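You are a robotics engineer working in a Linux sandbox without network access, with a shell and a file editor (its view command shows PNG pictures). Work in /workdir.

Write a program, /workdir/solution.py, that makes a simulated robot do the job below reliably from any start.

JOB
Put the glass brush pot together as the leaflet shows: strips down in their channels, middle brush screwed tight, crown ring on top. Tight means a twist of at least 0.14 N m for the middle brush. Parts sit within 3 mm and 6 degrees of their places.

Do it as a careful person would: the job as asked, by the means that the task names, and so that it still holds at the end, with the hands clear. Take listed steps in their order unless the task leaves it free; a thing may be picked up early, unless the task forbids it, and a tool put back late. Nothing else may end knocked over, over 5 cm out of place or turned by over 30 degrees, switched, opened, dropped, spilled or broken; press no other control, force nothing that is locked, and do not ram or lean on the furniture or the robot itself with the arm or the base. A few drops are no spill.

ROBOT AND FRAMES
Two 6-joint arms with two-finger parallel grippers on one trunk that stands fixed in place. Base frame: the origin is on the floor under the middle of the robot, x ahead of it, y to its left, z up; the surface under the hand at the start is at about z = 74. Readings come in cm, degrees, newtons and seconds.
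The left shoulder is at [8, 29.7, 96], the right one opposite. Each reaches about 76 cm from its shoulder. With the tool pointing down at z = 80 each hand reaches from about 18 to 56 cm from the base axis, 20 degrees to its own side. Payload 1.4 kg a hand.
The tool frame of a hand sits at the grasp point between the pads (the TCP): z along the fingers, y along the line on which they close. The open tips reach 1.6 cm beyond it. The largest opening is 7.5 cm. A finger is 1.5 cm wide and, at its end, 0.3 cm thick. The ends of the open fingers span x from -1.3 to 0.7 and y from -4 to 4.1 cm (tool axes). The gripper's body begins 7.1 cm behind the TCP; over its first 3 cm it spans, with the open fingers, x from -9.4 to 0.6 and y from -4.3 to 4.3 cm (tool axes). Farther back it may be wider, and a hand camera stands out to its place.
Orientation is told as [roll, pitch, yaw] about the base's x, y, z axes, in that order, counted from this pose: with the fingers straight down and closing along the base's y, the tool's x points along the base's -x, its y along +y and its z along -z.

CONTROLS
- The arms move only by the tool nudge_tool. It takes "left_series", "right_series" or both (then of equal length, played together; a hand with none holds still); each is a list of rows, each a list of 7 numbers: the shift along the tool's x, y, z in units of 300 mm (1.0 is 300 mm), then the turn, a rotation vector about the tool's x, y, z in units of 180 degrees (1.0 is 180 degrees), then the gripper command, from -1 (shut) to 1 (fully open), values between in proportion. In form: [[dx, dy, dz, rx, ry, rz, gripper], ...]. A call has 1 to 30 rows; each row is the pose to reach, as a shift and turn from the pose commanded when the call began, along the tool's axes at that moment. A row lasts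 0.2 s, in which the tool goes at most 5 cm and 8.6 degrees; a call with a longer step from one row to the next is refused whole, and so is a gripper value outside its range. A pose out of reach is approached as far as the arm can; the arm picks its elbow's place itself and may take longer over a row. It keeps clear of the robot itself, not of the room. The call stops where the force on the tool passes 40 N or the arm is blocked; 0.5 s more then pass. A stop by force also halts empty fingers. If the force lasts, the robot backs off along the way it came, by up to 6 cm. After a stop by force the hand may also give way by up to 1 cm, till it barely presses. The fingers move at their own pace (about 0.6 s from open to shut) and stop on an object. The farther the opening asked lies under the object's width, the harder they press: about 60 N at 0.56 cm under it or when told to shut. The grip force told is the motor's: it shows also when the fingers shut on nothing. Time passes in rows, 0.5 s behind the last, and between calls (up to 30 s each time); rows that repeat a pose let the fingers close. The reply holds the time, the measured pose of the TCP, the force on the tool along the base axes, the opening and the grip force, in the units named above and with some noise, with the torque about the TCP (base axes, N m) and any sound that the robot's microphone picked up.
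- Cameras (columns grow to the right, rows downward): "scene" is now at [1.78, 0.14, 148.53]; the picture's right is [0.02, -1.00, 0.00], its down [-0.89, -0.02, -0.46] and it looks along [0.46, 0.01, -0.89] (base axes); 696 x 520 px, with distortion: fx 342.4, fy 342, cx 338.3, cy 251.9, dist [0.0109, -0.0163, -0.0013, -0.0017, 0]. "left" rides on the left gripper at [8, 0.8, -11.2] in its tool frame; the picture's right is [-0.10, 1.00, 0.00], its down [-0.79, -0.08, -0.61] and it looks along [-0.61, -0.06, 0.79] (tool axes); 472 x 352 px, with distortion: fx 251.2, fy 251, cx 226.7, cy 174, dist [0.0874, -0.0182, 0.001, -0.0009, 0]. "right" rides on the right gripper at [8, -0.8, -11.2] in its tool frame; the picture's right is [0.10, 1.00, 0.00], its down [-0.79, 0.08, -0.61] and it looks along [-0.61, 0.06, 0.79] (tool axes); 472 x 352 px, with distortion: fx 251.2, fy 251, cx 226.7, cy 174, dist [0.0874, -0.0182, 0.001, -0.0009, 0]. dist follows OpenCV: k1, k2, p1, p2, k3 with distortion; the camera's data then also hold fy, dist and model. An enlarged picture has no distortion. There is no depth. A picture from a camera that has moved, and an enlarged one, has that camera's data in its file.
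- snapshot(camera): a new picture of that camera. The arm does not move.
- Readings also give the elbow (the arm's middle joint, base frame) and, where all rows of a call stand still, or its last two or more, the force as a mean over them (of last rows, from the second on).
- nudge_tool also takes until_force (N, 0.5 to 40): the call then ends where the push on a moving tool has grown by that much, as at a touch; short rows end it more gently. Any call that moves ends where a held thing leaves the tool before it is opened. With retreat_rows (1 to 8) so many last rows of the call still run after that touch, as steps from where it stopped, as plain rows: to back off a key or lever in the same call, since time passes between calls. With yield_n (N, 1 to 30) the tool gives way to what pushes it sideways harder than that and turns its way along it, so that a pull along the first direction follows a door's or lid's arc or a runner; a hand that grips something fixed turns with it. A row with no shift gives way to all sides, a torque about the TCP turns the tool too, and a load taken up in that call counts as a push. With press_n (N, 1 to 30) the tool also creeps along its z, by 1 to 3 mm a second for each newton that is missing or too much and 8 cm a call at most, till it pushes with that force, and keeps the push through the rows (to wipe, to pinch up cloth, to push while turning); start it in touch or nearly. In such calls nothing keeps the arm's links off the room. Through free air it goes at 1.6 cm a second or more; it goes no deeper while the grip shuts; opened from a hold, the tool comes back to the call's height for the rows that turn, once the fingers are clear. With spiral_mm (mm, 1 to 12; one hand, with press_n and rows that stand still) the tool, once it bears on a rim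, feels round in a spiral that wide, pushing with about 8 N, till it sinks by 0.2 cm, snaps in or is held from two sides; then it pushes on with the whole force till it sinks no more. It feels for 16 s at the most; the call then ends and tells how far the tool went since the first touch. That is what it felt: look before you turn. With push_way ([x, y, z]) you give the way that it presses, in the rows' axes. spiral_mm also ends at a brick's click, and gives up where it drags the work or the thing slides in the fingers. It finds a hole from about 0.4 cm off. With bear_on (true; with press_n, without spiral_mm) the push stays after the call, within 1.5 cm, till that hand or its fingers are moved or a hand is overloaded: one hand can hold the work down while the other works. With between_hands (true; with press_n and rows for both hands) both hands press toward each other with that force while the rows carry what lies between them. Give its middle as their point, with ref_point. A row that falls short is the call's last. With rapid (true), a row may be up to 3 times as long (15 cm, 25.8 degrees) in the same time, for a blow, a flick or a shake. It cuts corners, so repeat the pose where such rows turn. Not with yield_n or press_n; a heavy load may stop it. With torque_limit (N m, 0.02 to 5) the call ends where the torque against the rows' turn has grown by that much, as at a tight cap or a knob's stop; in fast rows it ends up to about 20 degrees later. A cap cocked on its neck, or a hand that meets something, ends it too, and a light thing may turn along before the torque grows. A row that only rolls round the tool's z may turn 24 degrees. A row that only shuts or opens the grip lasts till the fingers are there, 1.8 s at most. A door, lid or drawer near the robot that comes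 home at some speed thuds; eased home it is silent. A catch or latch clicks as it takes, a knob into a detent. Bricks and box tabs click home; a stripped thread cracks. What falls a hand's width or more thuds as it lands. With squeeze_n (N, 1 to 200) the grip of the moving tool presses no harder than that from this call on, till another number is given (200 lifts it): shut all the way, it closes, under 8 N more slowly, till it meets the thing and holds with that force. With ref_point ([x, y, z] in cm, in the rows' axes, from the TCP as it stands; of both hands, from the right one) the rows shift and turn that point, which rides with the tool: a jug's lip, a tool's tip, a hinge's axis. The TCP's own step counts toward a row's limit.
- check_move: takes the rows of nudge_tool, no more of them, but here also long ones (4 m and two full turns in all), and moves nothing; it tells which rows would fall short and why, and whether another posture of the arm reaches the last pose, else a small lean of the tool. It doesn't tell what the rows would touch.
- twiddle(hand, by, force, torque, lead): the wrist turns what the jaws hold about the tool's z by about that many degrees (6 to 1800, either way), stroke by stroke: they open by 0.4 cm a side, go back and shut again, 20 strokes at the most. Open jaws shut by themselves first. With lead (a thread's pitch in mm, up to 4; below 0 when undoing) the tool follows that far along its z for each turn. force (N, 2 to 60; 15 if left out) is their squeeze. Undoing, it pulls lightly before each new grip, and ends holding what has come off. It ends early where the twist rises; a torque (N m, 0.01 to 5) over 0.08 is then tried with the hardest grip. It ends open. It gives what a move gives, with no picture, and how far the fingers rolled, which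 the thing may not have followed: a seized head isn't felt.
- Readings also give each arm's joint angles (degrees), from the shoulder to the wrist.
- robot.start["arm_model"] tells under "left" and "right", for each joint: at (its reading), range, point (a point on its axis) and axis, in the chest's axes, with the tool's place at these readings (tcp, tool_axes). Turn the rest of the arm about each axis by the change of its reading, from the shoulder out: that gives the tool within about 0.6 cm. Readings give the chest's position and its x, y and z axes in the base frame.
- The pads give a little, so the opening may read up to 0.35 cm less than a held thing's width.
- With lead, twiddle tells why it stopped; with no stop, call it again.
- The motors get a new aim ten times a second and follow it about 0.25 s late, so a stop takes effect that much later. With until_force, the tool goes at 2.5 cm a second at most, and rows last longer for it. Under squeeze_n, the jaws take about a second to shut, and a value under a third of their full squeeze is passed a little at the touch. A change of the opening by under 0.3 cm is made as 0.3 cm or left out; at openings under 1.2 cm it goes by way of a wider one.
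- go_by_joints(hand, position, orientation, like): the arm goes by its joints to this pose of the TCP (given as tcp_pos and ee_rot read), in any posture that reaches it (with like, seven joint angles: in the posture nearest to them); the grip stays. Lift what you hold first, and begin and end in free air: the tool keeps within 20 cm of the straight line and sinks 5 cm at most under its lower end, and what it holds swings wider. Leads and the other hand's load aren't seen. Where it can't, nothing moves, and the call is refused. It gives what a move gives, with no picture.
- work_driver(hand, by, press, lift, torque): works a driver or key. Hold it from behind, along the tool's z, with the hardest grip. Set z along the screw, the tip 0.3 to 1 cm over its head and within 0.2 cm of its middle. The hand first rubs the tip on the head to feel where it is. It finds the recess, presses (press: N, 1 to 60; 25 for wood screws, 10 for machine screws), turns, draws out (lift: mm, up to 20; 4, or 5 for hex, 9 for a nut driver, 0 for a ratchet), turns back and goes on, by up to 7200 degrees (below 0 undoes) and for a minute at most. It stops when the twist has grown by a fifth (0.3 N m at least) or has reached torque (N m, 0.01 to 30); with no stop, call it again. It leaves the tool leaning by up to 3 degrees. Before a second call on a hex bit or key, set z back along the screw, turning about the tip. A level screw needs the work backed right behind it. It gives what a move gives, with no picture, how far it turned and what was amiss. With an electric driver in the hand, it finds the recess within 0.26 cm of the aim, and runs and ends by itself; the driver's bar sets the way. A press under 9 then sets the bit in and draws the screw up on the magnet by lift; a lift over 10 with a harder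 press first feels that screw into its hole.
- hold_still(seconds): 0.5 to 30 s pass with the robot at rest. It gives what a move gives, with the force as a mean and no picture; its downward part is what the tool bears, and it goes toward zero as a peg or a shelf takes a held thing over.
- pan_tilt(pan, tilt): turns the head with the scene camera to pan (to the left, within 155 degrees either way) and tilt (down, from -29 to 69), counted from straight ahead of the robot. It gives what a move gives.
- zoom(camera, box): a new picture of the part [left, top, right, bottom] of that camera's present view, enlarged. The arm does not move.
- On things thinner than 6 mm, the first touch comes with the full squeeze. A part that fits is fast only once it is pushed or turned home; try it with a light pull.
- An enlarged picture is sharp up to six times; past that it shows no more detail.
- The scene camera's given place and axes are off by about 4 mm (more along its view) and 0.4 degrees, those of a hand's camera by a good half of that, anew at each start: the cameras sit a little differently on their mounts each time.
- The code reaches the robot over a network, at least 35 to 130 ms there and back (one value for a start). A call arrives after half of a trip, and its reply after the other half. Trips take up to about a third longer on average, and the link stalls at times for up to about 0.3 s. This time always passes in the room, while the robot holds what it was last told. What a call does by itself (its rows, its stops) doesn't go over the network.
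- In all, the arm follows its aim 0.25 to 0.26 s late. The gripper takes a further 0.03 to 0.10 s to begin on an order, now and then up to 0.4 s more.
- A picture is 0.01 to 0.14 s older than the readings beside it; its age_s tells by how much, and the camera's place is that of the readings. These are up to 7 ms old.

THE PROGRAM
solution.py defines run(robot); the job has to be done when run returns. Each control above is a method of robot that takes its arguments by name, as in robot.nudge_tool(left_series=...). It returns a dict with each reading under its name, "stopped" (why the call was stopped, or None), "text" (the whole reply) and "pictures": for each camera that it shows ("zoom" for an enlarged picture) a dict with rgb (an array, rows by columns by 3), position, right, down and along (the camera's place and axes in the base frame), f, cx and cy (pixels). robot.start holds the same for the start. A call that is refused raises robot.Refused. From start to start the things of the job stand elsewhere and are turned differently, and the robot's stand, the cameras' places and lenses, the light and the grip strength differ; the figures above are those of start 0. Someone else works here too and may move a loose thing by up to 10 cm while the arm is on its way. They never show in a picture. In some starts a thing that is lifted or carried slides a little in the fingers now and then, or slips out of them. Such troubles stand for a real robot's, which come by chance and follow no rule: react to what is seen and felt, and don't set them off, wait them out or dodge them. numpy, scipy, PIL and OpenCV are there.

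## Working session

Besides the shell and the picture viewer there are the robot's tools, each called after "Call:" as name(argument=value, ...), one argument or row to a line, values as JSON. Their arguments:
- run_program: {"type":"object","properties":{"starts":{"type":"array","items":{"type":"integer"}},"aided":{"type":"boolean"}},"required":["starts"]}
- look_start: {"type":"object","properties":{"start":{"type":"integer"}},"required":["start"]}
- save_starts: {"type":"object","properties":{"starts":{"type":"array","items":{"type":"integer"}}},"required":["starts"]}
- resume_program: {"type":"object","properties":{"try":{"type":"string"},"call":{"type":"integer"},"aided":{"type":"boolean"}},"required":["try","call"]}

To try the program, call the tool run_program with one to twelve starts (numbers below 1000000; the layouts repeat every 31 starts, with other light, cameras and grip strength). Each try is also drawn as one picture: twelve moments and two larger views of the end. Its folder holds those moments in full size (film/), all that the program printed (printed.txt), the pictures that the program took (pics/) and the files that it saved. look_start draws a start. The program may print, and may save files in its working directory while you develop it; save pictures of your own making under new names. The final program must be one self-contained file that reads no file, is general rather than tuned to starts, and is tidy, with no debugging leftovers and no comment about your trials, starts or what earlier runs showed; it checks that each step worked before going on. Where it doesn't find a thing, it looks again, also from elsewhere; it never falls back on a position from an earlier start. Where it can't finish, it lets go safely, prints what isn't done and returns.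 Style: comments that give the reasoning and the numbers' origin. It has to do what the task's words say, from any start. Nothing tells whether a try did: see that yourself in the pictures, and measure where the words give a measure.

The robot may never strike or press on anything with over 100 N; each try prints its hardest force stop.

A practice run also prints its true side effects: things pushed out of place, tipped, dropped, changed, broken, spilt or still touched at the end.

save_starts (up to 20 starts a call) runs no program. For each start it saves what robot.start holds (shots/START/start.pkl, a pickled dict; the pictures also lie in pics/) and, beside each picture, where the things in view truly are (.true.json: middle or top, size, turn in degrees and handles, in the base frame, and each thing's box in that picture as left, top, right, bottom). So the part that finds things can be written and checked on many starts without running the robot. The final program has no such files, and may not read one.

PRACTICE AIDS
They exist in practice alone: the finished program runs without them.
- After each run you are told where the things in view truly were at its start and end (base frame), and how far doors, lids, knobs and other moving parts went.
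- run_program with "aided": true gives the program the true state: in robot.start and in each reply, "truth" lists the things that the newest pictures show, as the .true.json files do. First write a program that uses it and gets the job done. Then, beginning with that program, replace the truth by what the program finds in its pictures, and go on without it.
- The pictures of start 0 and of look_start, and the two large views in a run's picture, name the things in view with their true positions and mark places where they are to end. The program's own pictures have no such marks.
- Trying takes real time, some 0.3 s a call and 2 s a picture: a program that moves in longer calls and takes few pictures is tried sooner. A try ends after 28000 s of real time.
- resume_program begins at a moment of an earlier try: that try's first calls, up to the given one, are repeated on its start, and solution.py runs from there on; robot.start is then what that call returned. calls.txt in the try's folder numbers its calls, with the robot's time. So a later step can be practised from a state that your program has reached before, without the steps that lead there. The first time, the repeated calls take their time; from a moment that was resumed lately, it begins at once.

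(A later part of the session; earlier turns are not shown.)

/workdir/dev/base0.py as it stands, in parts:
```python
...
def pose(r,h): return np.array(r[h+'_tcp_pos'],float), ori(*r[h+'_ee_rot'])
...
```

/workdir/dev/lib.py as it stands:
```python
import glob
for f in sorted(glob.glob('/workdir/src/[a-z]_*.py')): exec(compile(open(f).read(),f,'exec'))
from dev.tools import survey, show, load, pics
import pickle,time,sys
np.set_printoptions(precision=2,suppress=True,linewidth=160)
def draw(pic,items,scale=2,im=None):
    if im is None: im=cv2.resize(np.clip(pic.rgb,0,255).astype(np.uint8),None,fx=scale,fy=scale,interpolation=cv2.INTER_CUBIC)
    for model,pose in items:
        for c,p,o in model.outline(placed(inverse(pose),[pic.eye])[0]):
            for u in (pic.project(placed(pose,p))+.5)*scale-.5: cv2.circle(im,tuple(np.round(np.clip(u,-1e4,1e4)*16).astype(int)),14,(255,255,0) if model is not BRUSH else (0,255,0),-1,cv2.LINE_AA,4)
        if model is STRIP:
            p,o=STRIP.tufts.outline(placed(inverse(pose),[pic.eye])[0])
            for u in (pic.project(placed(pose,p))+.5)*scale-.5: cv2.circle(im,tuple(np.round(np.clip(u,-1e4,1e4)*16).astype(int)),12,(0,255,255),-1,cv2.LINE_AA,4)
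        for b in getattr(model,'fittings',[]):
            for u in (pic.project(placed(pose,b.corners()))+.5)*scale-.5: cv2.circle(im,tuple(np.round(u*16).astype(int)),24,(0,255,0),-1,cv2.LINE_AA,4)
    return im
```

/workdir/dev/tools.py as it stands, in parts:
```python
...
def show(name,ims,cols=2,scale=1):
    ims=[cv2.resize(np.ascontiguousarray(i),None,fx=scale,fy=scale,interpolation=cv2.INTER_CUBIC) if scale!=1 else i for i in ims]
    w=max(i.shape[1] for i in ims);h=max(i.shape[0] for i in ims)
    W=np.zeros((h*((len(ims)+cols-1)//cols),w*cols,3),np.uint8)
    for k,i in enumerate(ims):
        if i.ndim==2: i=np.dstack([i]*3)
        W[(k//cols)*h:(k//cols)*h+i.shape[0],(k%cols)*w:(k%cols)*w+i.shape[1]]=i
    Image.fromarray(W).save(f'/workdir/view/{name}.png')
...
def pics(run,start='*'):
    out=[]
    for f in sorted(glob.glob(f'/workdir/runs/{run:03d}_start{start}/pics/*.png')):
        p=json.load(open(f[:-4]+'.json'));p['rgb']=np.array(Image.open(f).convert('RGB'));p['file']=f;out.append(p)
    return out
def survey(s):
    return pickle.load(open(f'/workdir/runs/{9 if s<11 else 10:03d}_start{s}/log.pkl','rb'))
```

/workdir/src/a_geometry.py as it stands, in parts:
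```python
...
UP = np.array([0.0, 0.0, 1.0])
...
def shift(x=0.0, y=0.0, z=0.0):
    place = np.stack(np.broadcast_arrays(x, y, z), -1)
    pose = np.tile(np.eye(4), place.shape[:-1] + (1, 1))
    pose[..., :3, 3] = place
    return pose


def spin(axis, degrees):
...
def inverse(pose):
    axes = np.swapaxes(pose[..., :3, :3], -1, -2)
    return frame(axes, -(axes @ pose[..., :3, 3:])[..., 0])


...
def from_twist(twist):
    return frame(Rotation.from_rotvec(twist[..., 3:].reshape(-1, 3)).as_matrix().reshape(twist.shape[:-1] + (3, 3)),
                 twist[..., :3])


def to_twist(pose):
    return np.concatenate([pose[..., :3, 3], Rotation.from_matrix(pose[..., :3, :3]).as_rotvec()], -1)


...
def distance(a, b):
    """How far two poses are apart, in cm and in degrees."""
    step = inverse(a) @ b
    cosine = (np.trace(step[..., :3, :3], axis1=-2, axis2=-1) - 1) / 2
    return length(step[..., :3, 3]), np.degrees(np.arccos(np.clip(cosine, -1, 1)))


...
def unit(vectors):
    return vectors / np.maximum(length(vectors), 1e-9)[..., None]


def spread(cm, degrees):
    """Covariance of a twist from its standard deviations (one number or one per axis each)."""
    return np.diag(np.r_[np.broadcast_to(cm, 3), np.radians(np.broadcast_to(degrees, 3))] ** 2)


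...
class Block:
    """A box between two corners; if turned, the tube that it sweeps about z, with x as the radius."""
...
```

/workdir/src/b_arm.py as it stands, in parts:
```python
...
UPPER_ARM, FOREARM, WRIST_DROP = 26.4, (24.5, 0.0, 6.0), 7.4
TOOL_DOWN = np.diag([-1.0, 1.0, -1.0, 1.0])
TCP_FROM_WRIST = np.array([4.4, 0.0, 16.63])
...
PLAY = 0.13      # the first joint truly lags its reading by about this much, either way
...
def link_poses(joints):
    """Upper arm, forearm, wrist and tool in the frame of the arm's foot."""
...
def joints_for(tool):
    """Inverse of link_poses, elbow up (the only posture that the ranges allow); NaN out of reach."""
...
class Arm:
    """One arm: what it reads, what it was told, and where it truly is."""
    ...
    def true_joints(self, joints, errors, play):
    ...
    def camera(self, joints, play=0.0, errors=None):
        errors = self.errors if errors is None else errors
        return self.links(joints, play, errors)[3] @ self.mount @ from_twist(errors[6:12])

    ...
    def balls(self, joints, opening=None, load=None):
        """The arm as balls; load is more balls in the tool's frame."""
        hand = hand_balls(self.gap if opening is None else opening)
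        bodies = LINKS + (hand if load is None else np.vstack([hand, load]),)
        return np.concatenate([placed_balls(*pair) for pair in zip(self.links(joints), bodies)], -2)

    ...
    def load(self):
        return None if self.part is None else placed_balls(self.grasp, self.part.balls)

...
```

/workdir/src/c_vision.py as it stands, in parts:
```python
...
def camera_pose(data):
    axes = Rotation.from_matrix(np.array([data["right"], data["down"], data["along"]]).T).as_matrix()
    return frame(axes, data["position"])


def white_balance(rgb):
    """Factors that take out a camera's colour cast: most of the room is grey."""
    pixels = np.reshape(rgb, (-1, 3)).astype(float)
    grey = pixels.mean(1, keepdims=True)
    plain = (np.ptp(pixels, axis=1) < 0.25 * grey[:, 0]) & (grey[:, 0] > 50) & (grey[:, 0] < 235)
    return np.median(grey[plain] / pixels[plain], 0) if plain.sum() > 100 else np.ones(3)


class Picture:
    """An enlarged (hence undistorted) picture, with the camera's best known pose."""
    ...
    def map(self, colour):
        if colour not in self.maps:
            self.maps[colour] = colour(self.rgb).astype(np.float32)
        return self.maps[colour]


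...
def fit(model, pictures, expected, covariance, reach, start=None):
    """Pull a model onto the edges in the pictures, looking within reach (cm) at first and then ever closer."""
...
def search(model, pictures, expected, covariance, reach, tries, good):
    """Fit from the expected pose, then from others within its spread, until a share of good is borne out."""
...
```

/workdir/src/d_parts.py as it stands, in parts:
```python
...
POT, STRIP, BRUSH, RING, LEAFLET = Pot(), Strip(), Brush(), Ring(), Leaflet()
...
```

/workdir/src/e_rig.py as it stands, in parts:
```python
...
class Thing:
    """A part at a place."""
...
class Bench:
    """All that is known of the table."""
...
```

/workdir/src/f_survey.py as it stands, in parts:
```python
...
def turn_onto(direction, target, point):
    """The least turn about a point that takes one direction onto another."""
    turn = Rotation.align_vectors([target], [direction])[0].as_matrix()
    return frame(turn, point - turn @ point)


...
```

```bash
cd /workdir; cat runs/011_start0/trace.txt; cat runs/011_start0/printed.txt | tail -5; ls runs/011_start0; du -sh runs/011_start0
```

```text
[13 47s cpu3] cal left 1 q [-38.  -4.  -2. -14.  -3.  -7.] before [-1.42 -0.78  0.57] [-1.31 -1.5  -6.13] after [-0.  0.  0.] [ 0.   -0.01 -0.01]
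[16 62s cpu4] cal left 2 q [ -77.  -51.   73.  -94.   40. -111.] before [ 0.35 -0.    0.34] [-0.01  0.36  1.64] after [-0.    0.    0.01] [0.08 0.01 0.2 ]
[20 80s cpu5] cal left 3 q [ -7. -57.  72. -76. -38. 112.] before [-0.13  0.33 -0.49] [ 0.61 -0.41 -0.1 ] after [ 0.01  0.06 -0.04] [ 0.13 -0.11 -0.08]
[22 86s cpu5] cal left 4 q [ 10.  28.   7. -29. -77. 113.] before [-0.01  0.07  0.08] [-0.01  0.07  0.02] after [0.01 0.02 0.01] [-0.01 -0.02 -0.01]
[27 111s cpu6] cal left 5 q [-78.  41. -23. -20.  72. -76.] before [0.07 0.02 0.14] [-0.06  0.23  0.04] after [0.02 0.   0.03] [-0.    0.1   0.02]
[30 132s cpu6] cal left 6 q [-48.   0.  30. -76.  24. 103.] before [ 0.05 -0.12  0.1 ] [-0.26  0.03  0.01] after [ 0.03 -0.04  0.04] [-0.13  0.02  0.02]
[33 150s cpu7] cal left 7 q [-75. -18.  37. -43.  45. -43.] before [ 0.02 -0.05  0.11] [-0.    0.12  0.04] after [ 0.01 -0.03  0.05] [0.02 0.08 0.03]
[37 175s cpu8] cal right 1 q [ 38.   1.  12. -46.   0.   1.] before [-0.95  0.19 -0.29] [0.64 1.56 2.91] after [-0.   -0.01  0.  ] [0.03 0.01 0.03]
[40 190s cpu8] cal right 2 q [   5.  -26.   60.  -77.   57. -112.] before [ 0.38  0.07 -0.17] [-0.11  0.4  -0.18] after [ 0.02 -0.   -0.01] [-0.09  0.05  0.  ]
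[45 215s cpu9] cal right 3 q [  68.  -16.   67. -115.  -39.  110.] before [-0.02  0.17  0.42] [ 0.85 -0.44 -0.56] after [-0.01  0.01  0.01] [ 0.26  0.1  -0.09]
[49 239s cpu10] cal right 4 q [ -7.  41. -26. -13.  62. -81.] before [-0.03 -0.21  0.03] [-0.03 -0.4  -0.06] after [-0.02 -0.03 -0.  ] [ 0.04 -0.08 -0.  ]
[54 262s cpu11] cal right 5 q [ 61.  53. -48. -12. -35.  84.] before [ 0.16 -0.04  0.44] [0.57 0.13 0.3 ] after [-0.01 -0.04  0.08] [0.33 0.1  0.08]
[57 275s cpu11] cal right 6 q [ 53.  40. -38. -10. -23. -75.] before [-0.02  0.02 -0.02] [0.26 0.36 0.04] after [-0.01  0.01 -0.01] [0.09 0.13 0.04]
[60 288s cpu12] cal right 7 q [ 69.   5.  21. -49. -53.  99.] before [-0.    0.    0.01] [ 0.17  0.21 -0.14] after [ 0.   -0.    0.02] [ 0.11  0.15 -0.1 ]
[62 302s cpu12] left [ 0.12  0.47  0.22  0.69 -0.55  6.31 -0.04  0.06 -0.14 -0.    0.    0.    0.49  0.52 -0.19  0.01 -0.01  0.    0.01 -0.01  0.02 -0.03]
[62 302s cpu12] right [ 0.32  0.63  0.73 -2.43 -1.13 -3.1   0.26  0.09  0.25 -0.   -0.   -0.   -0.5  -0.2   0.06 -0.   -0.02  0.    0.01 -0.    0.01 -0.03]
[66 316s cpu14] located STRIP (array([24.65, 14.3 , 75.66]), array([ 0.93, -0.38, -0.01]), array([ 0.04,  0.11, -0.99]))
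[69 330s cpu17] located STRIP (array([61.03, 27.29, 75.06]), array([ 0.35,  0.93, -0.08]), array([ 0.91, -0.36, -0.22]))
[73 343s cpu19] located STRIP (array([29.86, 33.12, 75.95]), array([-0.14,  0.99, -0.  ]), array([-0.91, -0.13, -0.4 ]))
[76 356s cpu22] located STRIP (array([34.34, 29.55, 75.78]), array([-0.25, -0.97,  0.01]), array([ 0.96, -0.25, -0.08]))
[79 367s cpu25] located STRIP (array([37.25, 45.2 , 74.37]), array([0.93, 0.37, 0.01]), array([ 0.37, -0.92, -0.11]))
[82 379s cpu27] located STRIP (array([51.69, 45.44, 74.42]), array([-0.94, -0.34, -0.01]), array([ 0.34, -0.94, -0.1 ]))
[88 402s cpu29] located BRUSH (array([ 25.48, -21.5 ,  76.41]), array([ 0.19,  0.98, -0.03]), array([ 0.11, -0.05, -0.99]))
[93 421s cpu31] located RING (array([ 49.3 , -35.58,  75.6 ]), array([ 0.01, -0.  ,  1.  ]), array([ 0.58,  0.81, -0.  ]))
[93 421s cpu31] done
calls.txt
film
film.png
log.pkl
pics
printed.txt
solution.py
trace.txt
24M	runs/011_start0
```

```bash
cd /workdir; head -50 runs/011_start0/calls.txt | cut -c1-150; cat >> dev/lib.py <<'E'
def log(path):
    out=[]
    with open(f'/workdir/runs/{path}/log.pkl','rb') as f:
        while True:
            try: out.append(pickle.load(f))
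            except EOFError: return out
def unpack(d):
    d=dict(d);d['rgb']=cv2.imdecode(d['rgb'],-1);p=Picture(d,d['pose'],d['balance'],d['blockers']);p.joints,p.play=d['joints'],d['play'];return p
def unbench(d):
    b=Bench();th=lambda l:[Thing(globals()[n],p) for n,p in l]
    b.pot=Thing(POT,d['pot']);b.furniture=th(d['furniture']);b.cloth=[Block(*c) for c in d['cloth']];b.loose=th(d['loose']);b.seated=th(d['seated']);return b
E
cat > t.py <<'E'
from dev.lib import *
ims=[]
for e in log('011_start0'):
    if e['kind']=='locate':
        for d in e['pictures']:
            p=unpack(d);im=draw(p,[(globals()[e['part']],e['pose'])],1);ims.append(cv2.resize(im,(472,351)))
show('a',ims,4)
E
python t.py
```

```text
1 1.2 s nudge_tool
2 2.2 s nudge_tool
3 5.5 s nudge_tool
4 11.3 s nudge_tool
5 12.4 s pan_tilt
6 12.5 s snapshot
7 12.5 s zoom
8 12.7 s zoom
9 13.0 s zoom
10 13.6 s zoom
11 14.3 s zoom
12 20.3 s nudge_tool
13 20.3 s zoom
14 24.9 s nudge_tool
15 28.6 s nudge_tool
16 28.7 s zoom
17 34.4 s nudge_tool
18 39.4 s nudge_tool
19 43.1 s nudge_tool
20 43.2 s zoom
21 48.1 s nudge_tool
22 48.1 s zoom
23 52.9 s nudge_tool
24 57.1 s nudge_tool
25 61.0 s nudge_tool
26 64.8 s nudge_tool
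27 64.8 s zoom
28 70.9 s nudge_tool
29 76.5 s nudge_tool
30 76.6 s zoom
31 81.7 s nudge_tool
32 86.1 s nudge_tool
33 86.2 s zoom
34 90.4 s nudge_tool
35 94.3 s nudge_tool
36 99.9 s nudge_tool
37 100.0 s zoom
38 104.3 s nudge_tool
39 108.0 s nudge_tool
40 108.1 s zoom
41 113.0 s nudge_tool
42 117.0 s nudge_tool
43 120.3 s nudge_tool
44 123.7 s nudge_tool
45 123.7 s zoom
46 128.8 s nudge_tool
47 132.9 s nudge_tool
48 138.9 s nudge_tool
49 138.9 s zoom
50 143.4 s nudge_tool
```

View /workdir/view/a.png

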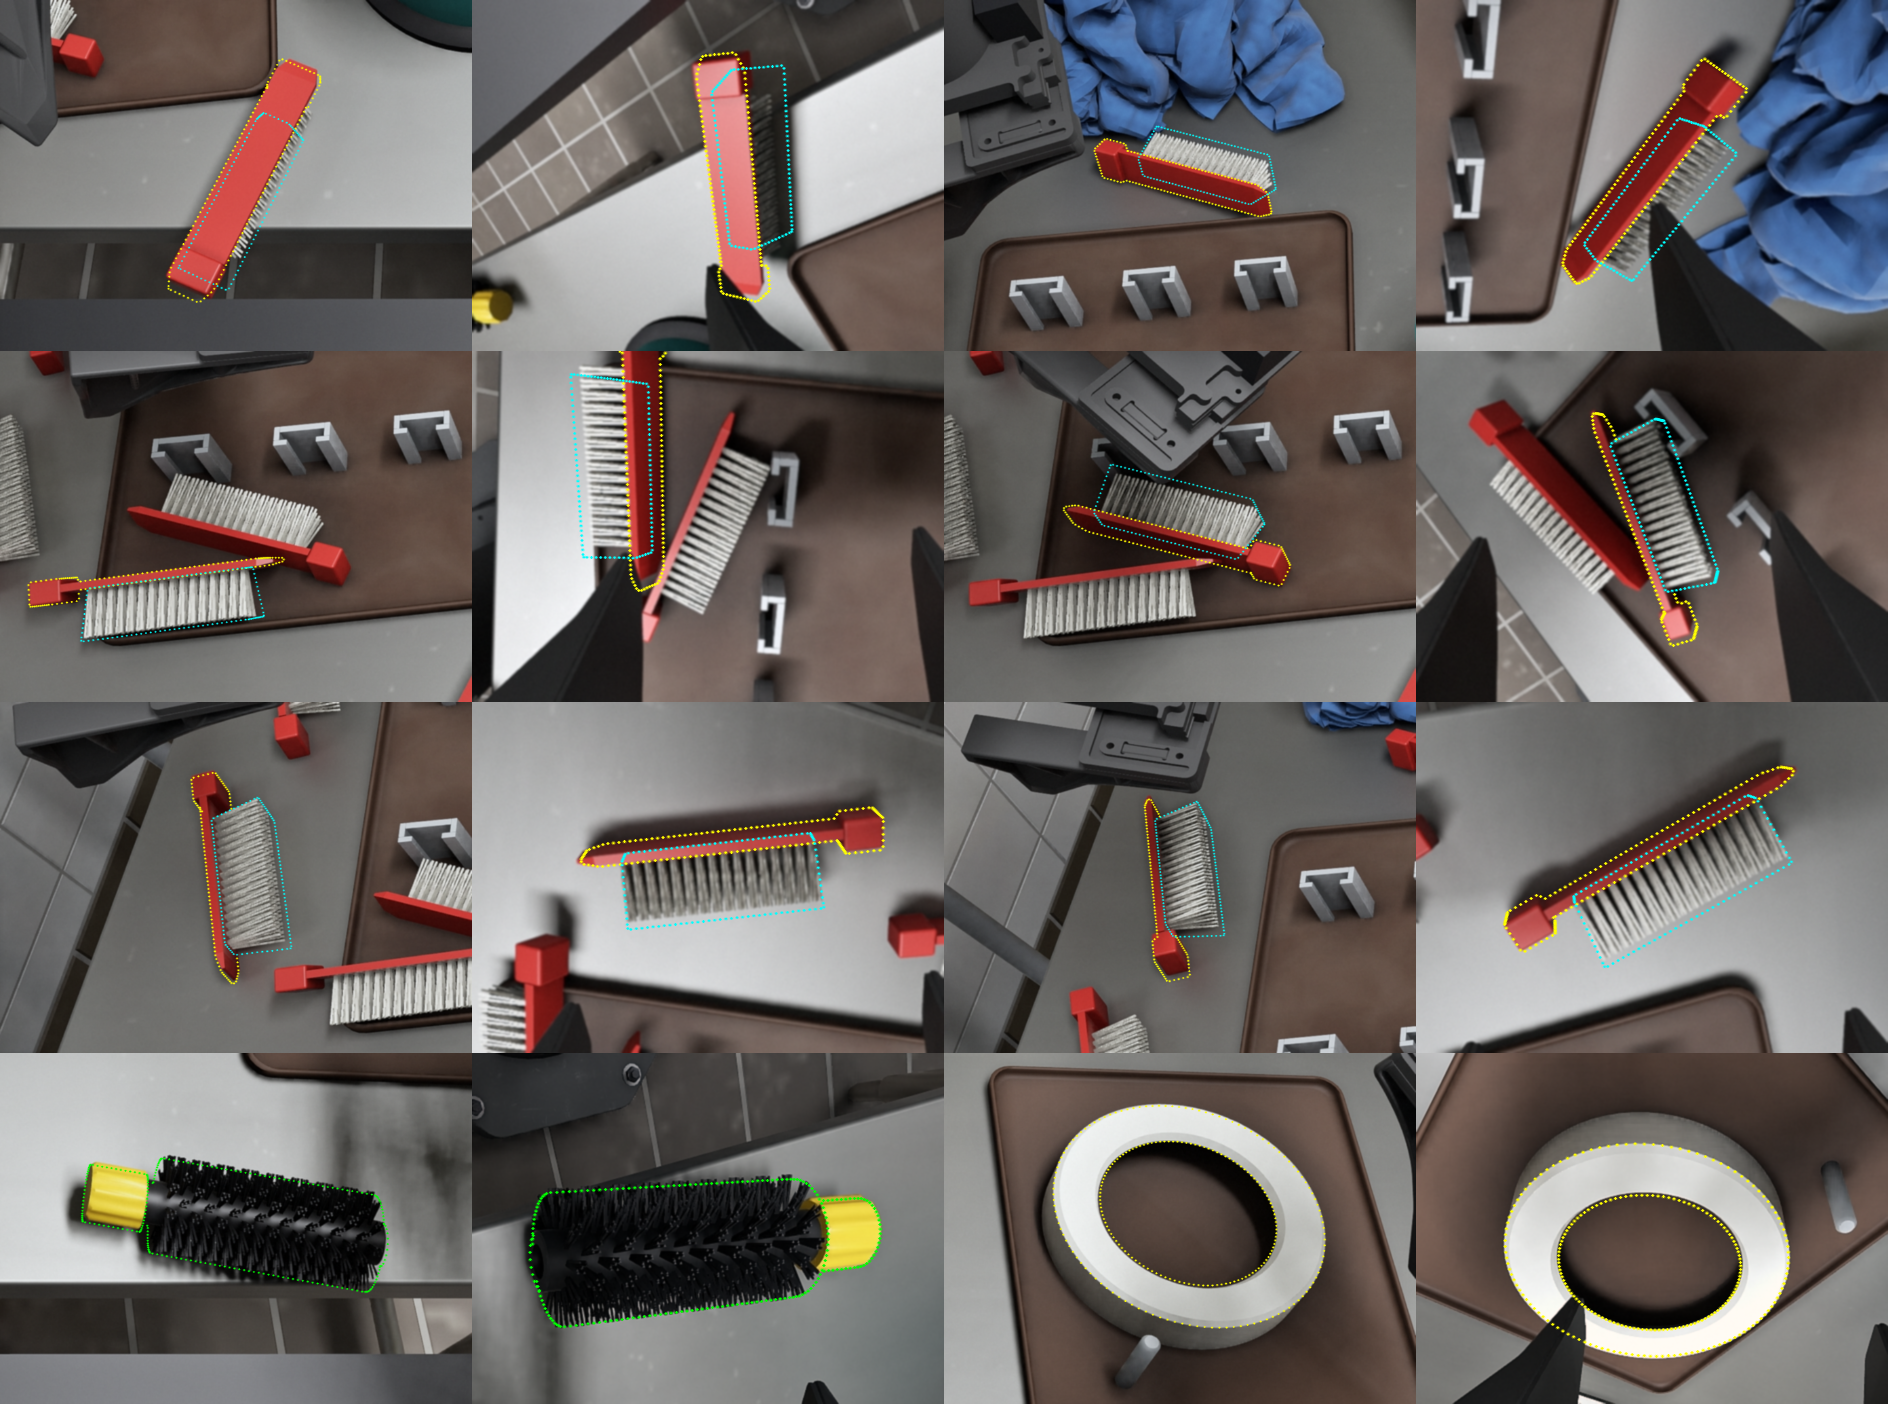

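```bash
cd /workdir; python - <<'E'
import pickle
d=pickle.load(open('dev/cal.pkl','rb'));print(type(d),len(d))
print(d[0] if isinstance(d,list) else {k:(type(v),len(v)) for k,v in d.items()})
E
cat dev/e3.py; ls runs/007_start0 runs/007_start0/pics | head -20; cat runs/007_start0/pics/002*.json
```

```text
<class 'dict'> 2
{0: (<class 'list'>, 44), 3: (<class 'list'>, 44)}
PARK={'right':np.array([-40,-15,10,-20,0,0.]),'left':np.array([46,-15,10,-20,0,0.])}
def run(robot):
    x=X(robot)
    for h in PARK: x.jmove(h,PARK[h])
    pot=np.array([t['centre'] for t in robot.start['truth'] if t['name']=='brush pot'][0]);pot[2]=86.8
    h='right'
    R=ori(0,-30,20);q=pot-np.array([0,11,0.])
    x.jmove(h,q+[0,0,10],R,g=-1);x.line(h,q+[0,0,-3]);print(x.r['text'])
    for k in range(9):
        x.line(h,x.cmd[h][0]+[0,.7,0]);print(*x.err(h),x.r['right_contact_force'])
    print(x.r['text'])
    x.line(h,q);x.line(h,q+[0,0,10])
runs/007_start0:
calls.txt
film
film.png
pics
printed.txt
solution.py

runs/007_start0/pics:
000_left.json
000_left.png
000_right.json
000_right.png
000_scene.json
000_scene.png
005_scene.json
005_scene.png
006_zoom.json
006_zoom.png
008_zoom.jsoncat: 'runs/007_start0/pics/002*.json': No such file or directory
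```

```bash
cd /workdir; cat > t.py <<'E'
from dev.lib import *
d=pickle.load(open('dev/cal.pkl','rb'));print(d[0][0])
P=[p for p in pics(7,0)];print([p['file'][-14:] for p in P][:10]);print({k:v for k,v in P[6].items() if k!='rgb'})
E
python t.py
```

```text
('left', np.float64(0.717391304347826), array([[ -0.9 ,   0.27,   0.33,  33.28],
       [  0.16,   0.93,  -0.33,   8.37],
       [ -0.4 ,  -0.24,  -0.88, 100.45],
       [  0.  ,   0.  ,   0.  ,   1.  ]]), array([[ -0.93,   0.16,   0.33,  32.97],
       [  0.06,   0.95,  -0.31,   8.63],
       [ -0.36,  -0.27,  -0.89, 100.23],
       [  0.  ,   0.  ,   0.  ,   1.  ]]), array([-33.32,   0.39,  10.89, -38.64,  -5.21,  21.16]))
['s/000_left.png', '/000_right.png', '/000_scene.png', '/005_scene.png', 's/006_zoom.png', 's/008_zoom.png', 's/011_zoom.png', 's/013_zoom.png', 's/016_zoom.png', 's/020_zoom.png']
{'position': [42.48, 15.87, 107.78], 'right': [0.8352, -0.4781, 0.272], 'down': [-0.5153, -0.5068, 0.6911], 'along': [-0.1926, -0.7173, -0.6697], 'f': 364.2, 'cx': 235.8, 'cy': 244.2, 'age_s': 0.022, 'file': '/workdir/runs/007_start0/pics/011_zoom.png'}
```

```bash
cd /workdir; cat > dev/recal.py <<'E'
from dev.lib import *
import json
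d=pickle.load(open('dev/cal.pkl','rb'));out={}
for s in (0,3):
    P=pics(7,s);start=pickle.load(open(f'shots/{s}/start.pkl','rb'))
    sc=Picture(P[4],camera_pose(P[4]),np.ones(3),np.zeros((0,4)))
    t=[t for t in survey(s)[1]['truth'] if t['name']=='brush pot'][0]
    f=fit(POT,[sc],shift(*t['centre'][:2],86.8)@spin(Z,t['yaw']-90),spread((1,1,.5),(.6,.6,8)),1.0)
    C=turn_onto(f.pose[:3,2],UP,sc.eye);C[2,3]+=86.8-(C@f.pose)[2,3];pot=C@f.pose
    rows=[]
    for e,p in zip(d[s],P[5:]):
        arm=Arm(e[0],start)
        q=joints_for(inverse(arm.foot)@camera_pose(p)@inverse(arm.mount))
        pic=Picture(p,e[3],white_balance(start['pictures'][e[0]]['rgb']),arm.balls(q))
        g=search(POT,[pic],pot,spread(.5,1.),.6,6,.85)
        rows.append((e[0],q,inverse(pic.pose)@g.pose,g.covariance,g.share))
        print(s,e[0],q.round(),round(g.share,2),np.sqrt(np.diag(g.covariance))[:3],np.degrees(np.sqrt(np.diag(g.covariance))[3:]))
    out[s]=(pot,rows)
pickle.dump(out,open('dev/cal2.pkl','wb'))
E
python dev/recal.py | awk 'NR%4==0'
```

```text
0 left [-56.   4.  14. -41.  21. -91.] 0.05 [0.09 0.08 0.24] [0.95 0.99 0.71]
0 left [-34.  25. -23. -13.  -3.  86.] 0.04 [0.08 0.08 0.16] [0.91 0.93 0.64]
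0 left [-23.   6.  14. -44. -27. -63.] 0.04 [0.03 0.07 0.17] [0.97 0.96 0.35]
0 left [-57.  10.   4. -34.  25. -31.] 0.08 [0.03 0.04 0.19] [0.96 0.98 0.4 ]
0 left [-37.  25. -17. -22.  -5. -36.] 0.06 [0.06 0.06 0.2 ] [0.95 0.95 0.62]
0 right [ 38. -18.  47. -75.   3. -95.] 0.06 [0.04 0.07 0.1 ] [0.8  0.94 0.47]
0 right [  36.   10.    7.  -40.    5. -106.] 0.07 [0.03 0.04 0.13] [0.84 0.95 0.43]
0 right [ 34.   8.   8. -44.  11.   6.] 0.05 [0.11 0.04 0.17] [0.77 0.91 0.46]
0 right [ 54.  -4.  23. -53. -16.  67.] 0.03 [0.14 0.1  0.18] [0.74 0.97 0.83]
0 right [ 37.  11.   7. -45.  14.  76.] 0.04 [0.21 0.22 0.26] [0.81 0.91 0.81]
0 right [ 66.  23.  -4. -34. -36.  33.] 0.05 [0.24 0.17 0.21] [0.77 0.8  0.83]
3 left [-51.  15.   1. -40.  21. -93.] 0.07 [0.1  0.08 0.25] [0.94 0.94 0.53]
3 left [-31.  19.  -4. -38.  -2.  99.] 0.09 [0.06 0.07 0.08] [0.75 0.75 0.59]
3 left [-52.  20.  -9. -32.  24. -34.] 0.06 [0.03 0.04 0.2 ] [0.97 0.98 0.5 ]
3 left [-35.  39. -41. -14.  -5. -36.] 0.06 [0.03 0.04 0.1 ] [0.8  0.88 0.29]
3 left [-20.  23. -12. -29. -21.  74.] 0.1 [0.09 0.06 0.12] [0.73 0.78 0.64]
3 right [ 46.   3.  17. -54. -16. -76.] 0.03 [0.09 0.09 0.16] [0.93 0.97 0.72]
3 right [ 52.  23. -11. -32. -21.  80.] 0.06 [0.19 0.1  0.23] [0.8  0.95 0.79]
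3 right [ 48.   4.  15. -53. -15.  68.] 0.06 [0.13 0.07 0.17] [0.8  0.89 0.69]
3 right [ 33.  19.  -3. -43.  13.  76.] 0.03 [0.24 0.09 0.26] [0.8  0.95 0.88]
3 right [ 34.  25. -18. -30.   3. -28.] 0.03 [0.05 0.05 0.15] [0.97 0.94 0.44]
3 right [ 53.  19.  -9. -32. -26. -21.] 0.08 [0.15 0.08 0.21] [0.84 0.79 0.51]
```

```bash
cd /workdir; cat > t.py <<'E'
from dev.lib import *
d=pickle.load(open('dev/cal.pkl','rb'))
for s in (0,3):
    P=pics(7,s);print(len(P))
    for e,p in list(zip(d[s],P[5:]))[:3]: print(e[2][:3,3],e[3][:3,3],p['position'],e[4])
    print(np.array(P[4]['position']),P[4]['f'])
E
python t.py
```

```text
63
[ 33.28   8.37 100.45] [ 32.97   8.63 100.23] [22.56, 14.08, 106.97] [-33.32   0.39  10.89 -38.64  -5.21  21.16]
[40.07  6.24 98.21] [39.58  7.12 97.79] [42.48, 15.87, 107.78] [-38.45  18.12  -6.08 -28.85  -5.74 -76.02]
[ 35.51   4.71 100.83] [ 35.2    5.7  100.18] [35.93, 10.13, 113.5] [-55.67   4.74  13.11 -40.25  21.17 -90.81]
[  2.35  -0.01 149.09] 1901.8
63
[ 38.53   6.68 100.6 ] [ 38.66   6.25 100.5 ] [27.55, 11.84, 107.15] [-31.23  11.93  -2.29 -36.91  -4.94  21.98]
[45.53  5.04 98.38] [45.31  4.41 97.99] [47.45, 14.74, 107.99] [-35.48  31.54 -25.87 -22.17  -5.61 -75.92]
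[ 41.08   3.24 100.87] [ 40.68   2.62 100.24] [41.22, 8.65, 113.55] [-50.3   15.8   -0.08 -38.73  20.32 -92.94]
[  2.36  -0.01 149.09] 1969.7
```

```bash
cd /workdir; sed -i 's/pic=Picture(p,e\[3\],/pic=Picture(p,e[3]@arm.mount,/' dev/recal.py; python dev/recal.py | awk 'NR%4==0'
```

```text
0 left [-56.   4.  14. -41.  21. -91.] 0.95 [0.01 0.01 0.03] [0.23 0.23 0.11]
0 left [-34.  25. -23. -13.  -3.  86.] 0.99 [0.01 0.01 0.03] [0.24 0.24 0.1 ]
0 left [-23.   6.  14. -44. -27. -63.] 0.93 [0.01 0.03 0.02] [0.11 0.11 0.15]
0 left [-57.  10.   4. -34.  25. -31.] 0.88 [0.02 0.01 0.03] [0.15 0.15 0.12]
0 left [-37.  25. -17. -22.  -5. -36.] 0.82 [0.01 0.02 0.03] [0.18 0.17 0.12]
0 right [ 38. -18.  47. -75.   3. -95.] 0.98 [0.02 0.01 0.02] [0.11 0.11 0.11]
0 right [  36.   10.    7.  -40.    5. -106.] 0.98 [0.01 0.01 0.03] [0.2  0.21 0.09]
0 right [ 34.   8.   8. -44.  11.   6.] 0.92 [0.01 0.02 0.02] [0.11 0.1  0.11]
0 right [ 54.  -4.  23. -53. -16.  67.] 1.0 [0.01 0.02 0.03] [0.13 0.13 0.1 ]
0 right [ 37.  11.   7. -45.  14.  76.] 0.99 [0.01 0.02 0.02] [0.12 0.12 0.11]
0 right [ 66.  23.  -4. -34. -36.  33.] 1.0 [0.02 0.01 0.03] [0.13 0.13 0.1 ]
3 left [-51.  15.   1. -40.  21. -93.] 0.91 [0.01 0.01 0.03] [0.23 0.24 0.1 ]
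3 left [-31.  19.  -4. -38.  -2.  99.] 0.97 [0.01 0.01 0.02] [0.18 0.18 0.09]
3 left [-52.  20.  -9. -32.  24. -34.] 0.94 [0.02 0.01 0.02] [0.14 0.14 0.1 ]
3 left [-35.  39. -41. -14.  -5. -36.] 0.92 [0.01 0.01 0.02] [0.15 0.15 0.1 ]
3 left [-20.  23. -12. -29. -21.  74.] 0.99 [0.01 0.01 0.03] [0.19 0.19 0.1 ]
3 right [ 46.   3.  17. -54. -16. -76.] 0.92 [0.03 0.01 0.02] [0.1  0.1  0.12]
3 right [ 52.  23. -11. -32. -21.  80.] 0.99 [0.01 0.01 0.03] [0.24 0.24 0.1 ]
3 right [ 48.   4.  15. -53. -15.  68.] 0.99 [0.02 0.01 0.03] [0.14 0.14 0.11]
3 right [ 33.  19.  -3. -43.  13.  76.] 0.96 [0.01 0.02 0.02] [0.13 0.13 0.1 ]
3 right [ 34.  25. -18. -30.   3. -28.] 0.93 [0.02 0.01 0.02] [0.13 0.13 0.11]
3 right [ 53.  19.  -9. -32. -26. -21.] 0.96 [0.03 0.01 0.02] [0.1  0.11 0.11]
```

```bash
cd /workdir; cat > dev/calstudy.py <<'E'
from dev.lib import *
D=pickle.load(open('dev/cal2.pkl','rb'))
def sym(pot,cam,view):
    c=[view@spin(Z,k) for k in range(0,360,60)]
    return min(c,key=lambda v:distance(pot,cam@v)[1])
def study(s,name,extra,free,label):
    pot,rows=D[s];start=pickle.load(open(f'shots/{s}/start.pkl','rb'));arm=Arm(name,start)
    R=[(r[1],r[2],np.linalg.cholesky(np.linalg.inv(r[3]+spread(.05,.1))).T) for r in rows if r[0]==name and r[4]>.7]
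    R+=[(q,sym(pot,arm.camera(q),v),w) for q,pl,v,w in extra]
    q,V,W=map(np.array,zip(*R));play=np.r_[0,np.sign(np.diff(q[:,0]))]
    play[len(q)-len(extra):]=[e[1] for e in extra]
    sig=np.r_[Arm.ERRORS,.01,.01,1,1,.01,.01,.01,.01,1,1,1];sig[15:18]=.02
    mask=np.r_[np.ones(22),np.zeros(11)];mask[free]=1
    def res(x):
        e=x*sig*mask
        qq=q.copy()
        _,_,_,tool=link_poses(q)
        # gravity torque signs on joints 5, 6
        g=-tool[:,2,:3];qq[:,5]+=e[24]*np.tanh(g[:,1]*8);qq[:,4]+=e[25]*np.tanh(np.sin(np.radians(q[:,4]))*np.cos(np.radians(q[:,1:4].sum(1)))*8)
        qq[:,5]+=e[30]*g[:,1];qq[:,4]+=e[31]*np.sin(np.radians(q[:,4]))*np.cos(np.radians(q[:,1:4].sum(1)))
        qq[:,1:4]*=1+e[26:29];qq[:,0]*=1+e[29]
        cam=arm.camera(qq,play,e[:22]);V2=V.copy();V2[:,:3,3]*=1+e[22]
        seen=cam@V2;ax=unit(np.cross(UP,seen[:,:3,3]-cam[:,:3,3]))
        seen[:,:3,:3]=Rotation.from_rotvec(ax*e[23]).as_matrix()@seen[:,:3,:3]
        return to_twist(inverse(pot)@seen)
    f=lambda x:np.r_[(W@res(x)[...,None]).ravel(),x]
    a=least_squares(f,np.zeros(len(sig)));e=a.x*sig*mask;r=res(a.x)
    print(label,s,name,'chi',round(2*a.cost),'n',6*len(q),'rms',r[:,:3].std(0),np.degrees(r[:,3:].std(0)),'off',e[:6],'foot',e[12:15],np.degrees(e[15:18]),'sag',e[18:22]*100,'x',(e[22:]*np.r_[100,57,1,1,100,100,100,100,1,1,1])[np.array(free,int)-22])
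end=log('011_start0')[-1]
for label,free in (('base',[]),('bias',[22,23]),('back',[22,23,24,25,30,31]),('gain',[22,23,26,27,28,29])):
    for s in (0,3):
        for i,name in enumerate(('left','right')): study(s,name,end['sightings'][i] if s==0 else [],free,label)
E
python dev/calstudy.py
```

```text
base 0 left chi 185 n 174 rms [0.06 0.08 0.05] [0.11 0.14 0.12] off [ 0.02  0.44  0.65  0.67 -0.58  6.42] foot [ 0.45  0.5  -0.17] [ 0.48 -0.79  0.05] sag [  0.44  -1.61   1.24 -11.73] x []
base 0 right chi 154 n 174 rms [0.06 0.06 0.04] [0.1  0.06 0.12] off [ 0.12  0.53  1.03 -2.56 -1.13 -3.17] foot [-0.55 -0.18  0.08] [-0.27 -1.24  0.24] sag [  0.99  -0.93   2.15 -12.61] x []
base 3 left chi 132 n 132 rms [0.08 0.06 0.04] [0.09 0.08 0.13] off [ 0.14  0.23 -0.19 -1.41 -1.26 -0.27] foot [-0.38  0.23 -0.18] [ 0.43 -0.61  0.28] sag [  0.63   0.34   1.81 -11.19] x []
base 3 right chi 109 n 132 rms [0.03 0.08 0.04] [0.09 0.06 0.14] off [ 0.33  0.41 -0.04  0.93 -2.81  0.04] foot [ 0.63  0.36 -0.24] [-0.27 -0.36  0.67] sag [ -0.25  -0.18   0.82 -13.05] x []
bias 0 left chi 181 n 174 rms [0.06 0.08 0.05] [0.1  0.12 0.12] off [ 0.02  0.45  0.62  0.59 -0.58  6.41] foot [ 0.42  0.53 -0.03] [ 0.61 -0.62  0.05] sag [  0.22  -1.55   1.57 -11.93] x [-0.   -0.15]
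bias 0 right chi 151 n 174 rms [0.06 0.06 0.04] [0.11 0.06 0.12] off [ 0.12  0.55  1.04 -2.6  -1.13 -3.17] foot [-0.55 -0.18  0.05] [-0.2  -1.33  0.24] sag [  1.11  -0.84   2.22 -12.7 ] x [0.28 0.07]
bias 3 left chi 130 n 132 rms [0.08 0.06 0.03] [0.08 0.08 0.13] off [ 0.14  0.2  -0.21 -1.38 -1.27 -0.28] foot [-0.36  0.21 -0.1 ] [ 0.52 -0.51  0.29] sag [  0.61   0.34   1.83 -11.32] x [-0.27 -0.13]
bias 3 right chi 108 n 132 rms [0.03 0.08 0.03] [0.09 0.06 0.14] off [ 0.33  0.41 -0.03  0.95 -2.8   0.04] foot [ 0.64  0.37 -0.28] [-0.24 -0.4   0.67] sag [ -0.23  -0.18   0.64 -12.91] x [-0.35  0.04]
back 0 left chi 160 n 174 rms [0.05 0.07 0.05] [0.08 0.1  0.11] off [ 0.02  0.39  0.64  0.51 -0.56  6.43] foot [0.43 0.51 0.09] [ 0.51 -0.73  0.04] sag [  0.65  -1.13   3.06 -10.5 ] x [-0.18 -0.24 -0.07 -0.11  0.2  -0.14]
back 0 right chi 146 n 174 rms [0.06 0.06 0.04] [0.09 0.06 0.12] off [ 0.12  0.49  1.1  -2.68 -1.11 -3.18] foot [-0.55 -0.19  0.18] [-0.28 -1.24  0.24] sag [  1.03  -0.79   2.76 -12.4 ] x [ 0.23 -0.05 -0.06 -0.05  0.2  -0.03]
back 3 left chi 126 n 132 rms [0.08 0.06 0.03] [0.07 0.06 0.13] off [ 0.15  0.25 -0.   -1.41 -1.23 -0.35] foot [-0.35  0.15 -0.04] [ 0.28 -0.71  0.31] sag [  0.82   0.29   2.19 -11.14] x [-0.36 -0.17 -0.03 -0.14  0.04  0.  ]
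back 3 right chi 107 n 132 rms [0.03 0.08 0.03] [0.09 0.06 0.13] off [ 0.32  0.41  0.03  0.92 -2.81  0.07] foot [ 0.64  0.4  -0.2 ] [-0.17 -0.46  0.66] sag [ -0.12  -0.06   1.23 -12.64] x [-0.36 -0.05 -0.03 -0.01  0.11 -0.18]
gain 0 left chi 174 n 174 rms [0.05 0.08 0.05] [0.1  0.12 0.12] off [ 0.03  0.63  0.42  0.68 -0.57  6.42] foot [ 0.47  0.49 -0.17] [ 0.61 -0.61  0.05] sag [ -1.08  -0.98  -0.02 -11.9 ] x [-0.17 -0.12  0.51 -0.23 -0.55  0.02]
gain 0 right chi 144 n 174 rms [0.06 0.06 0.04] [0.1  0.06 0.12] off [ 0.12  0.71  0.48 -2.4  -1.13 -3.15] foot [-0.56 -0.18 -0.04] [-0.18 -1.33  0.25] sag [  0.54   0.57  -0.32 -13.25] x [ 0.23  0.08  0.42  0.12 -0.32 -0.1 ]
gain 3 left chi 127 n 132 rms [0.08 0.06 0.03] [0.07 0.08 0.13] off [ 0.2  -0.09  0.05 -1.49 -1.26 -0.31] foot [-0.31  0.15 -0.04] [ 0.58 -0.38  0.4 ] sag [  0.28   0.31   1.07 -10.88] x [-0.22 -0.18  0.17 -0.21 -0.41  0.43]
gain 3 right chi 105 n 132 rms [0.03 0.08 0.03] [0.09 0.06 0.13] off [ 0.28  0.22 -0.35  1.29 -2.8   0.06] foot [ 0.56  0.32 -0.22] [-0.29 -0.33  0.58] sag [  0.05  -0.09   0.29 -12.54] x [ 0.04 -0.01  0.49  0.63  0.2   0.34]
```

```bash
cd /workdir; cat > dev/calstudy2.py <<'E'
from dev.lib import *
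D=pickle.load(open('dev/cal2.pkl','rb'))
def sym(pot,cam,view):
    c=[view@spin(Z,k) for k in range(0,360,60)]
    return min(c,key=lambda v:distance(pot,cam@v)[1])
names=['q']*6+['cam']*6+['foot']*3+['tilt']*2+['yaw']+['sag']*3+['play','roll12','tw23','tw23b','tw34','tw34b','l1','l2','lat','drop','tw45']
sig=np.r_[.8,.8,1,3,3,3.5,[.25]*3,[.005]*3,[.5]*3,.02,.02,.005,.01,.01,.03,.2,[1.]*5,[.3]*4,1]
def camera(arm,q,play,e):
    t=arm.true_joints(q,np.r_[e[:21],e[21]-PLAY],play);t=t.T
    u=spin(Z,t[0])@spin(X,e[22])@shift(2.0,e[29])@spin(Y,t[1])
    f=u@shift(z=UPPER_ARM+e[27])@spin(X,e[23])@spin(Z,e[24])@spin(Y,t[2])
    w=f@shift(24.5+e[28],0,6)@spin(X,e[25])@spin(Z,e[26])@spin(Y,t[3])
    tool=w@shift(z=-WRIST_DROP+e[30])@spin(Z,e[31])@spin(X,t[4])@spin(Z,t[5])@TOOL_DOWN@shift(*TCP_FROM_WRIST)
    return arm.foot@from_twist(e[12:18])@tool@arm.mount@from_twist(e[6:12])
def study(s,name,extra,off,only=False):
    pot,rows=D[s];start=pickle.load(open(f'shots/{s}/start.pkl','rb'));arm=Arm(name,start)
    R=[(r[1],r[2],np.linalg.cholesky(np.linalg.inv(r[3]+spread(.05,.1))).T) for r in rows if r[0]==name and r[4]>.7]
    R+=[(q,sym(pot,arm.camera(q),v),w) for q,pl,v,w in extra]
    q,V,W=map(np.array,zip(*R));play=np.zeros(len(q))
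    if extra: play[len(q)-len(extra):]=[e[1] for e in extra]
    mask=np.array([n not in off for n in names])
    res=lambda x:to_twist(inverse(pot)@camera(arm,q,play,x*sig*mask)@V)
    a=least_squares(lambda x:np.r_[(W@res(x)[...,None]).ravel(),x],np.zeros(len(sig)));e=a.x*sig*mask
    print('  ',s,name,'chi',round(2*a.cost),'foot',e[12:15],np.degrees(e[15:18]),'play',round(e[21],2),'x',e[22:][mask[22:]])
    return res(a.x),q
end=log('011_start0')[-1];X_=set(names[22:])
for off in (X_,X_|{'tilt'},(X_|{'tilt'})-{'roll12'},X_-{'roll12'},{'tilt'},set()):
    print(set(names)-off-{'q','cam','foot','yaw','sag','play'})
    for s in (0,3):
        for i,name in enumerate(('left','right')): r,q=study(s,name,end['sightings'][i] if s==0 else [],off)
r,q=study(3,'left',[],X_);print(np.c_[q.round(),r[:,:3],np.degrees(r[:,3:])])
E
python dev/calstudy2.py
```

```text
{'tilt'}
   0 left chi 174 foot [ 0.44  0.51 -0.21] [ 0.47 -0.8   0.01] play 0.07 x []
   0 right chi 138 foot [-0.55 -0.19  0.04] [-0.27 -1.27  0.04] play 0.08 x []
   3 left chi 131 foot [-0.38  0.24 -0.15] [ 0.44 -0.59  0.05] play 0.0 x []
   3 right chi 105 foot [ 0.67  0.4  -0.32] [-0.25 -0.36  0.11] play 0.0 x []
set()
   0 left chi 404 foot [ 0.19  0.25 -0.07] [ 0.   -0.    0.05] play 0.08 x []
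   0 right chi 467 foot [-0.87  0.16  0.31] [-0.    0.   -0.03] play 0.03 x []
   3 left chi 162 foot [-0.62 -0.25 -0.21] [-0.   -0.    0.11] play 0.0 x []
   3 right chi 118 foot [ 0.56  0.67 -0.36] [-0.    0.    0.08] play 0.0 x []
{'roll12'}
   0 left chi 401 foot [ 0.22  0.27 -0.06] [-0.    0.    0.05] play 0.09 x [0.12]
   0 right chi 460 foot [-0.85  0.16  0.29] [-0.   -0.   -0.03] play 0.04 x [-0.18]
   3 left chi 160 foot [-0.6  -0.22 -0.21] [-0.    0.    0.12] play 0.0 x [0.25]
   3 right chi 118 foot [ 0.57  0.65 -0.36] [0.   0.   0.08] play 0.0 x [-0.15]
{'roll12', 'tilt'}
   0 left chi 172 foot [ 0.43  0.5  -0.21] [ 0.49 -0.81  0.01] play 0.07 x [-0.1]
   0 right chi 131 foot [-0.55 -0.21  0.06] [-0.32 -1.31  0.05] play 0.08 x [0.18]
   3 left chi 131 foot [-0.38  0.24 -0.15] [ 0.44 -0.61  0.04] play 0.0 x [-0.06]
   3 right chi 104 foot [ 0.67  0.4  -0.32] [-0.26 -0.37  0.11] play 0.0 x [0.06]
{'tw45', 'drop', 'tw34b', 'roll12', 'lat', 'l2', 'tw23', 'tw34', 'l1', 'tw23b'}
   0 left chi 327 foot [ 0.19  0.25 -0.07] [ 0.   -0.    0.12] play 0.03 x [-0.02  0.61  0.16  0.54 -0.47 -0.07  0.08 -0.5   0.15  0.32]
   0 right chi 413 foot [-0.79  0.21 -0.06] [-0.    0.   -0.12] play 0.07 x [-0.07 -0.67  0.13 -0.41  0.36 -0.03 -0.16  0.53  0.33 -0.22]
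   3 left chi 155 foot [-0.6  -0.3  -0.26] [-0.   -0.    0.06] play -0.0 x [ 0.22 -0.29  0.43 -0.1   0.28  0.02 -0.05  0.15 -0.02 -0.3 ]
   3 right chi 109 foot [ 0.44  0.53 -0.29] [0.   0.   0.06] play 0.0 x [-0.45 -0.02 -0.41  0.26  0.03  0.1   0.11  0.17 -0.06  0.39]
{'tw45', 'drop', 'tw34b', 'roll12', 'lat', 'l2', 'tw23', 'tw34', 'l1', 'tilt', 'tw23b'}
   0 left chi 154 foot [ 0.32  0.65 -0.06] [ 0.47 -0.8   0.02] play 0.08 x [ 0.02  0.13 -0.06  0.01 -0.21 -0.01  0.19 -0.07  0.02  0.21]
   0 right chi 129 foot [-0.47 -0.15  0.01] [-0.32 -1.3   0.05] play 0.07 x [ 0.22  0.01  0.04  0.   -0.06 -0.03 -0.09  0.    0.03  0.02]
   3 left chi 125 foot [-0.34  0.18 -0.21] [ 0.54 -0.6   0.02] play -0.0 x [-0.02 -0.22  0.28 -0.2   0.19  0.03 -0.07  0.06 -0.04 -0.48]
   3 right chi 95 foot [ 0.49  0.27 -0.28] [-0.27 -0.4   0.11] play 0.0 x [-0.31  0.04 -0.38  0.34  0.01  0.13  0.13  0.08 -0.05  0.44]
   3 left chi 131 foot [-0.38  0.24 -0.15] [ 0.44 -0.59  0.05] play 0.0 x []
[[ -31.     12.     -2.    -37.     -5.     22.     -0.     -0.03   -0.02   -0.16    0.08   -0.14]
 [ -35.     31.    -25.    -22.     -6.    -76.     -0.1    -0.07    0.04    0.07    0.     -0.23]
 [ -50.     16.      0.    -39.     20.    -93.     -0.03   -0.02    0.06    0.11   -0.13    0.01]
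 [ -51.     15.      1.    -40.     21.    -93.     -0.14   -0.04   -0.03    0.19   -0.1    -0.1 ]
 [ -50.     15.      1.    -39.     20.    -94.      0.14    0.11    0.05    0.14   -0.09    0.24]
 [ -31.     37.    -43.     -8.     -4.     44.      0.03    0.03    0.     -0.09    0.05    0.1 ]
 [ -31.     19.     -4.    -40.     -2.     69.     -0.01   -0.      0.03    0.01   -0.09    0.07]
 [ -31.     19.     -4.    -38.     -2.     99.      0.04    0.01   -0.02    0.05    0.09    0.07]
 [ -31.     19.     -3.    -38.     -2.     99.     -0.1    -0.1    -0.02    0.05    0.08   -0.16]
 [ -31.     20.     -4.    -37.     -2.     99.      0.1     0.05    0.03   -0.01    0.04    0.12]
 [ -22.     16.      1.    -43.    -26.    -60.      0.02    0.01    0.03   -0.11   -0.1     0.03]
 [ -52.     20.     -9.    -32.     24.    -34.      0.02    0.04    0.01   -0.02    0.02   -0.01]
 [ -40.      4.     18.    -55.      4.   -110.      0.03   -0.02    0.01    0.15   -0.01   -0.03]
 [ -40.      3.     18.    -55.      4.   -110.     -0.06   -0.07    0.      0.17   -0.03   -0.17]
 [ -40.      3.     19.    -55.      3.   -110.      0.14    0.11    0.03    0.07   -0.11    0.17]
 [ -35.     39.    -41.    -14.     -5.    -36.      0.06    0.07    0.01   -0.04    0.07    0.09]
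 [ -32.     11.     -0.    -39.     -4.     27.      0.02    0.01   -0.05   -0.02   -0.05    0.2 ]
 [ -20.     23.    -11.    -30.    -21.     74.      0.05    0.01   -0.02    0.04    0.05    0.08]
 [ -20.     23.    -12.    -29.    -20.     74.     -0.13   -0.11   -0.09    0.11    0.13   -0.26]
 [ -20.     23.    -12.    -29.    -21.     74.      0.06    0.04    0.03    0.03    0.07    0.05]
 [ -39.    -10.     40.    -76.      3.    -84.     -0.08   -0.05    0.02    0.05   -0.05   -0.12]
 [ -63.      2.     34.    -73.     41.    -69.     -0.07    0.02   -0.04   -0.05    0.12    0.03]]
```

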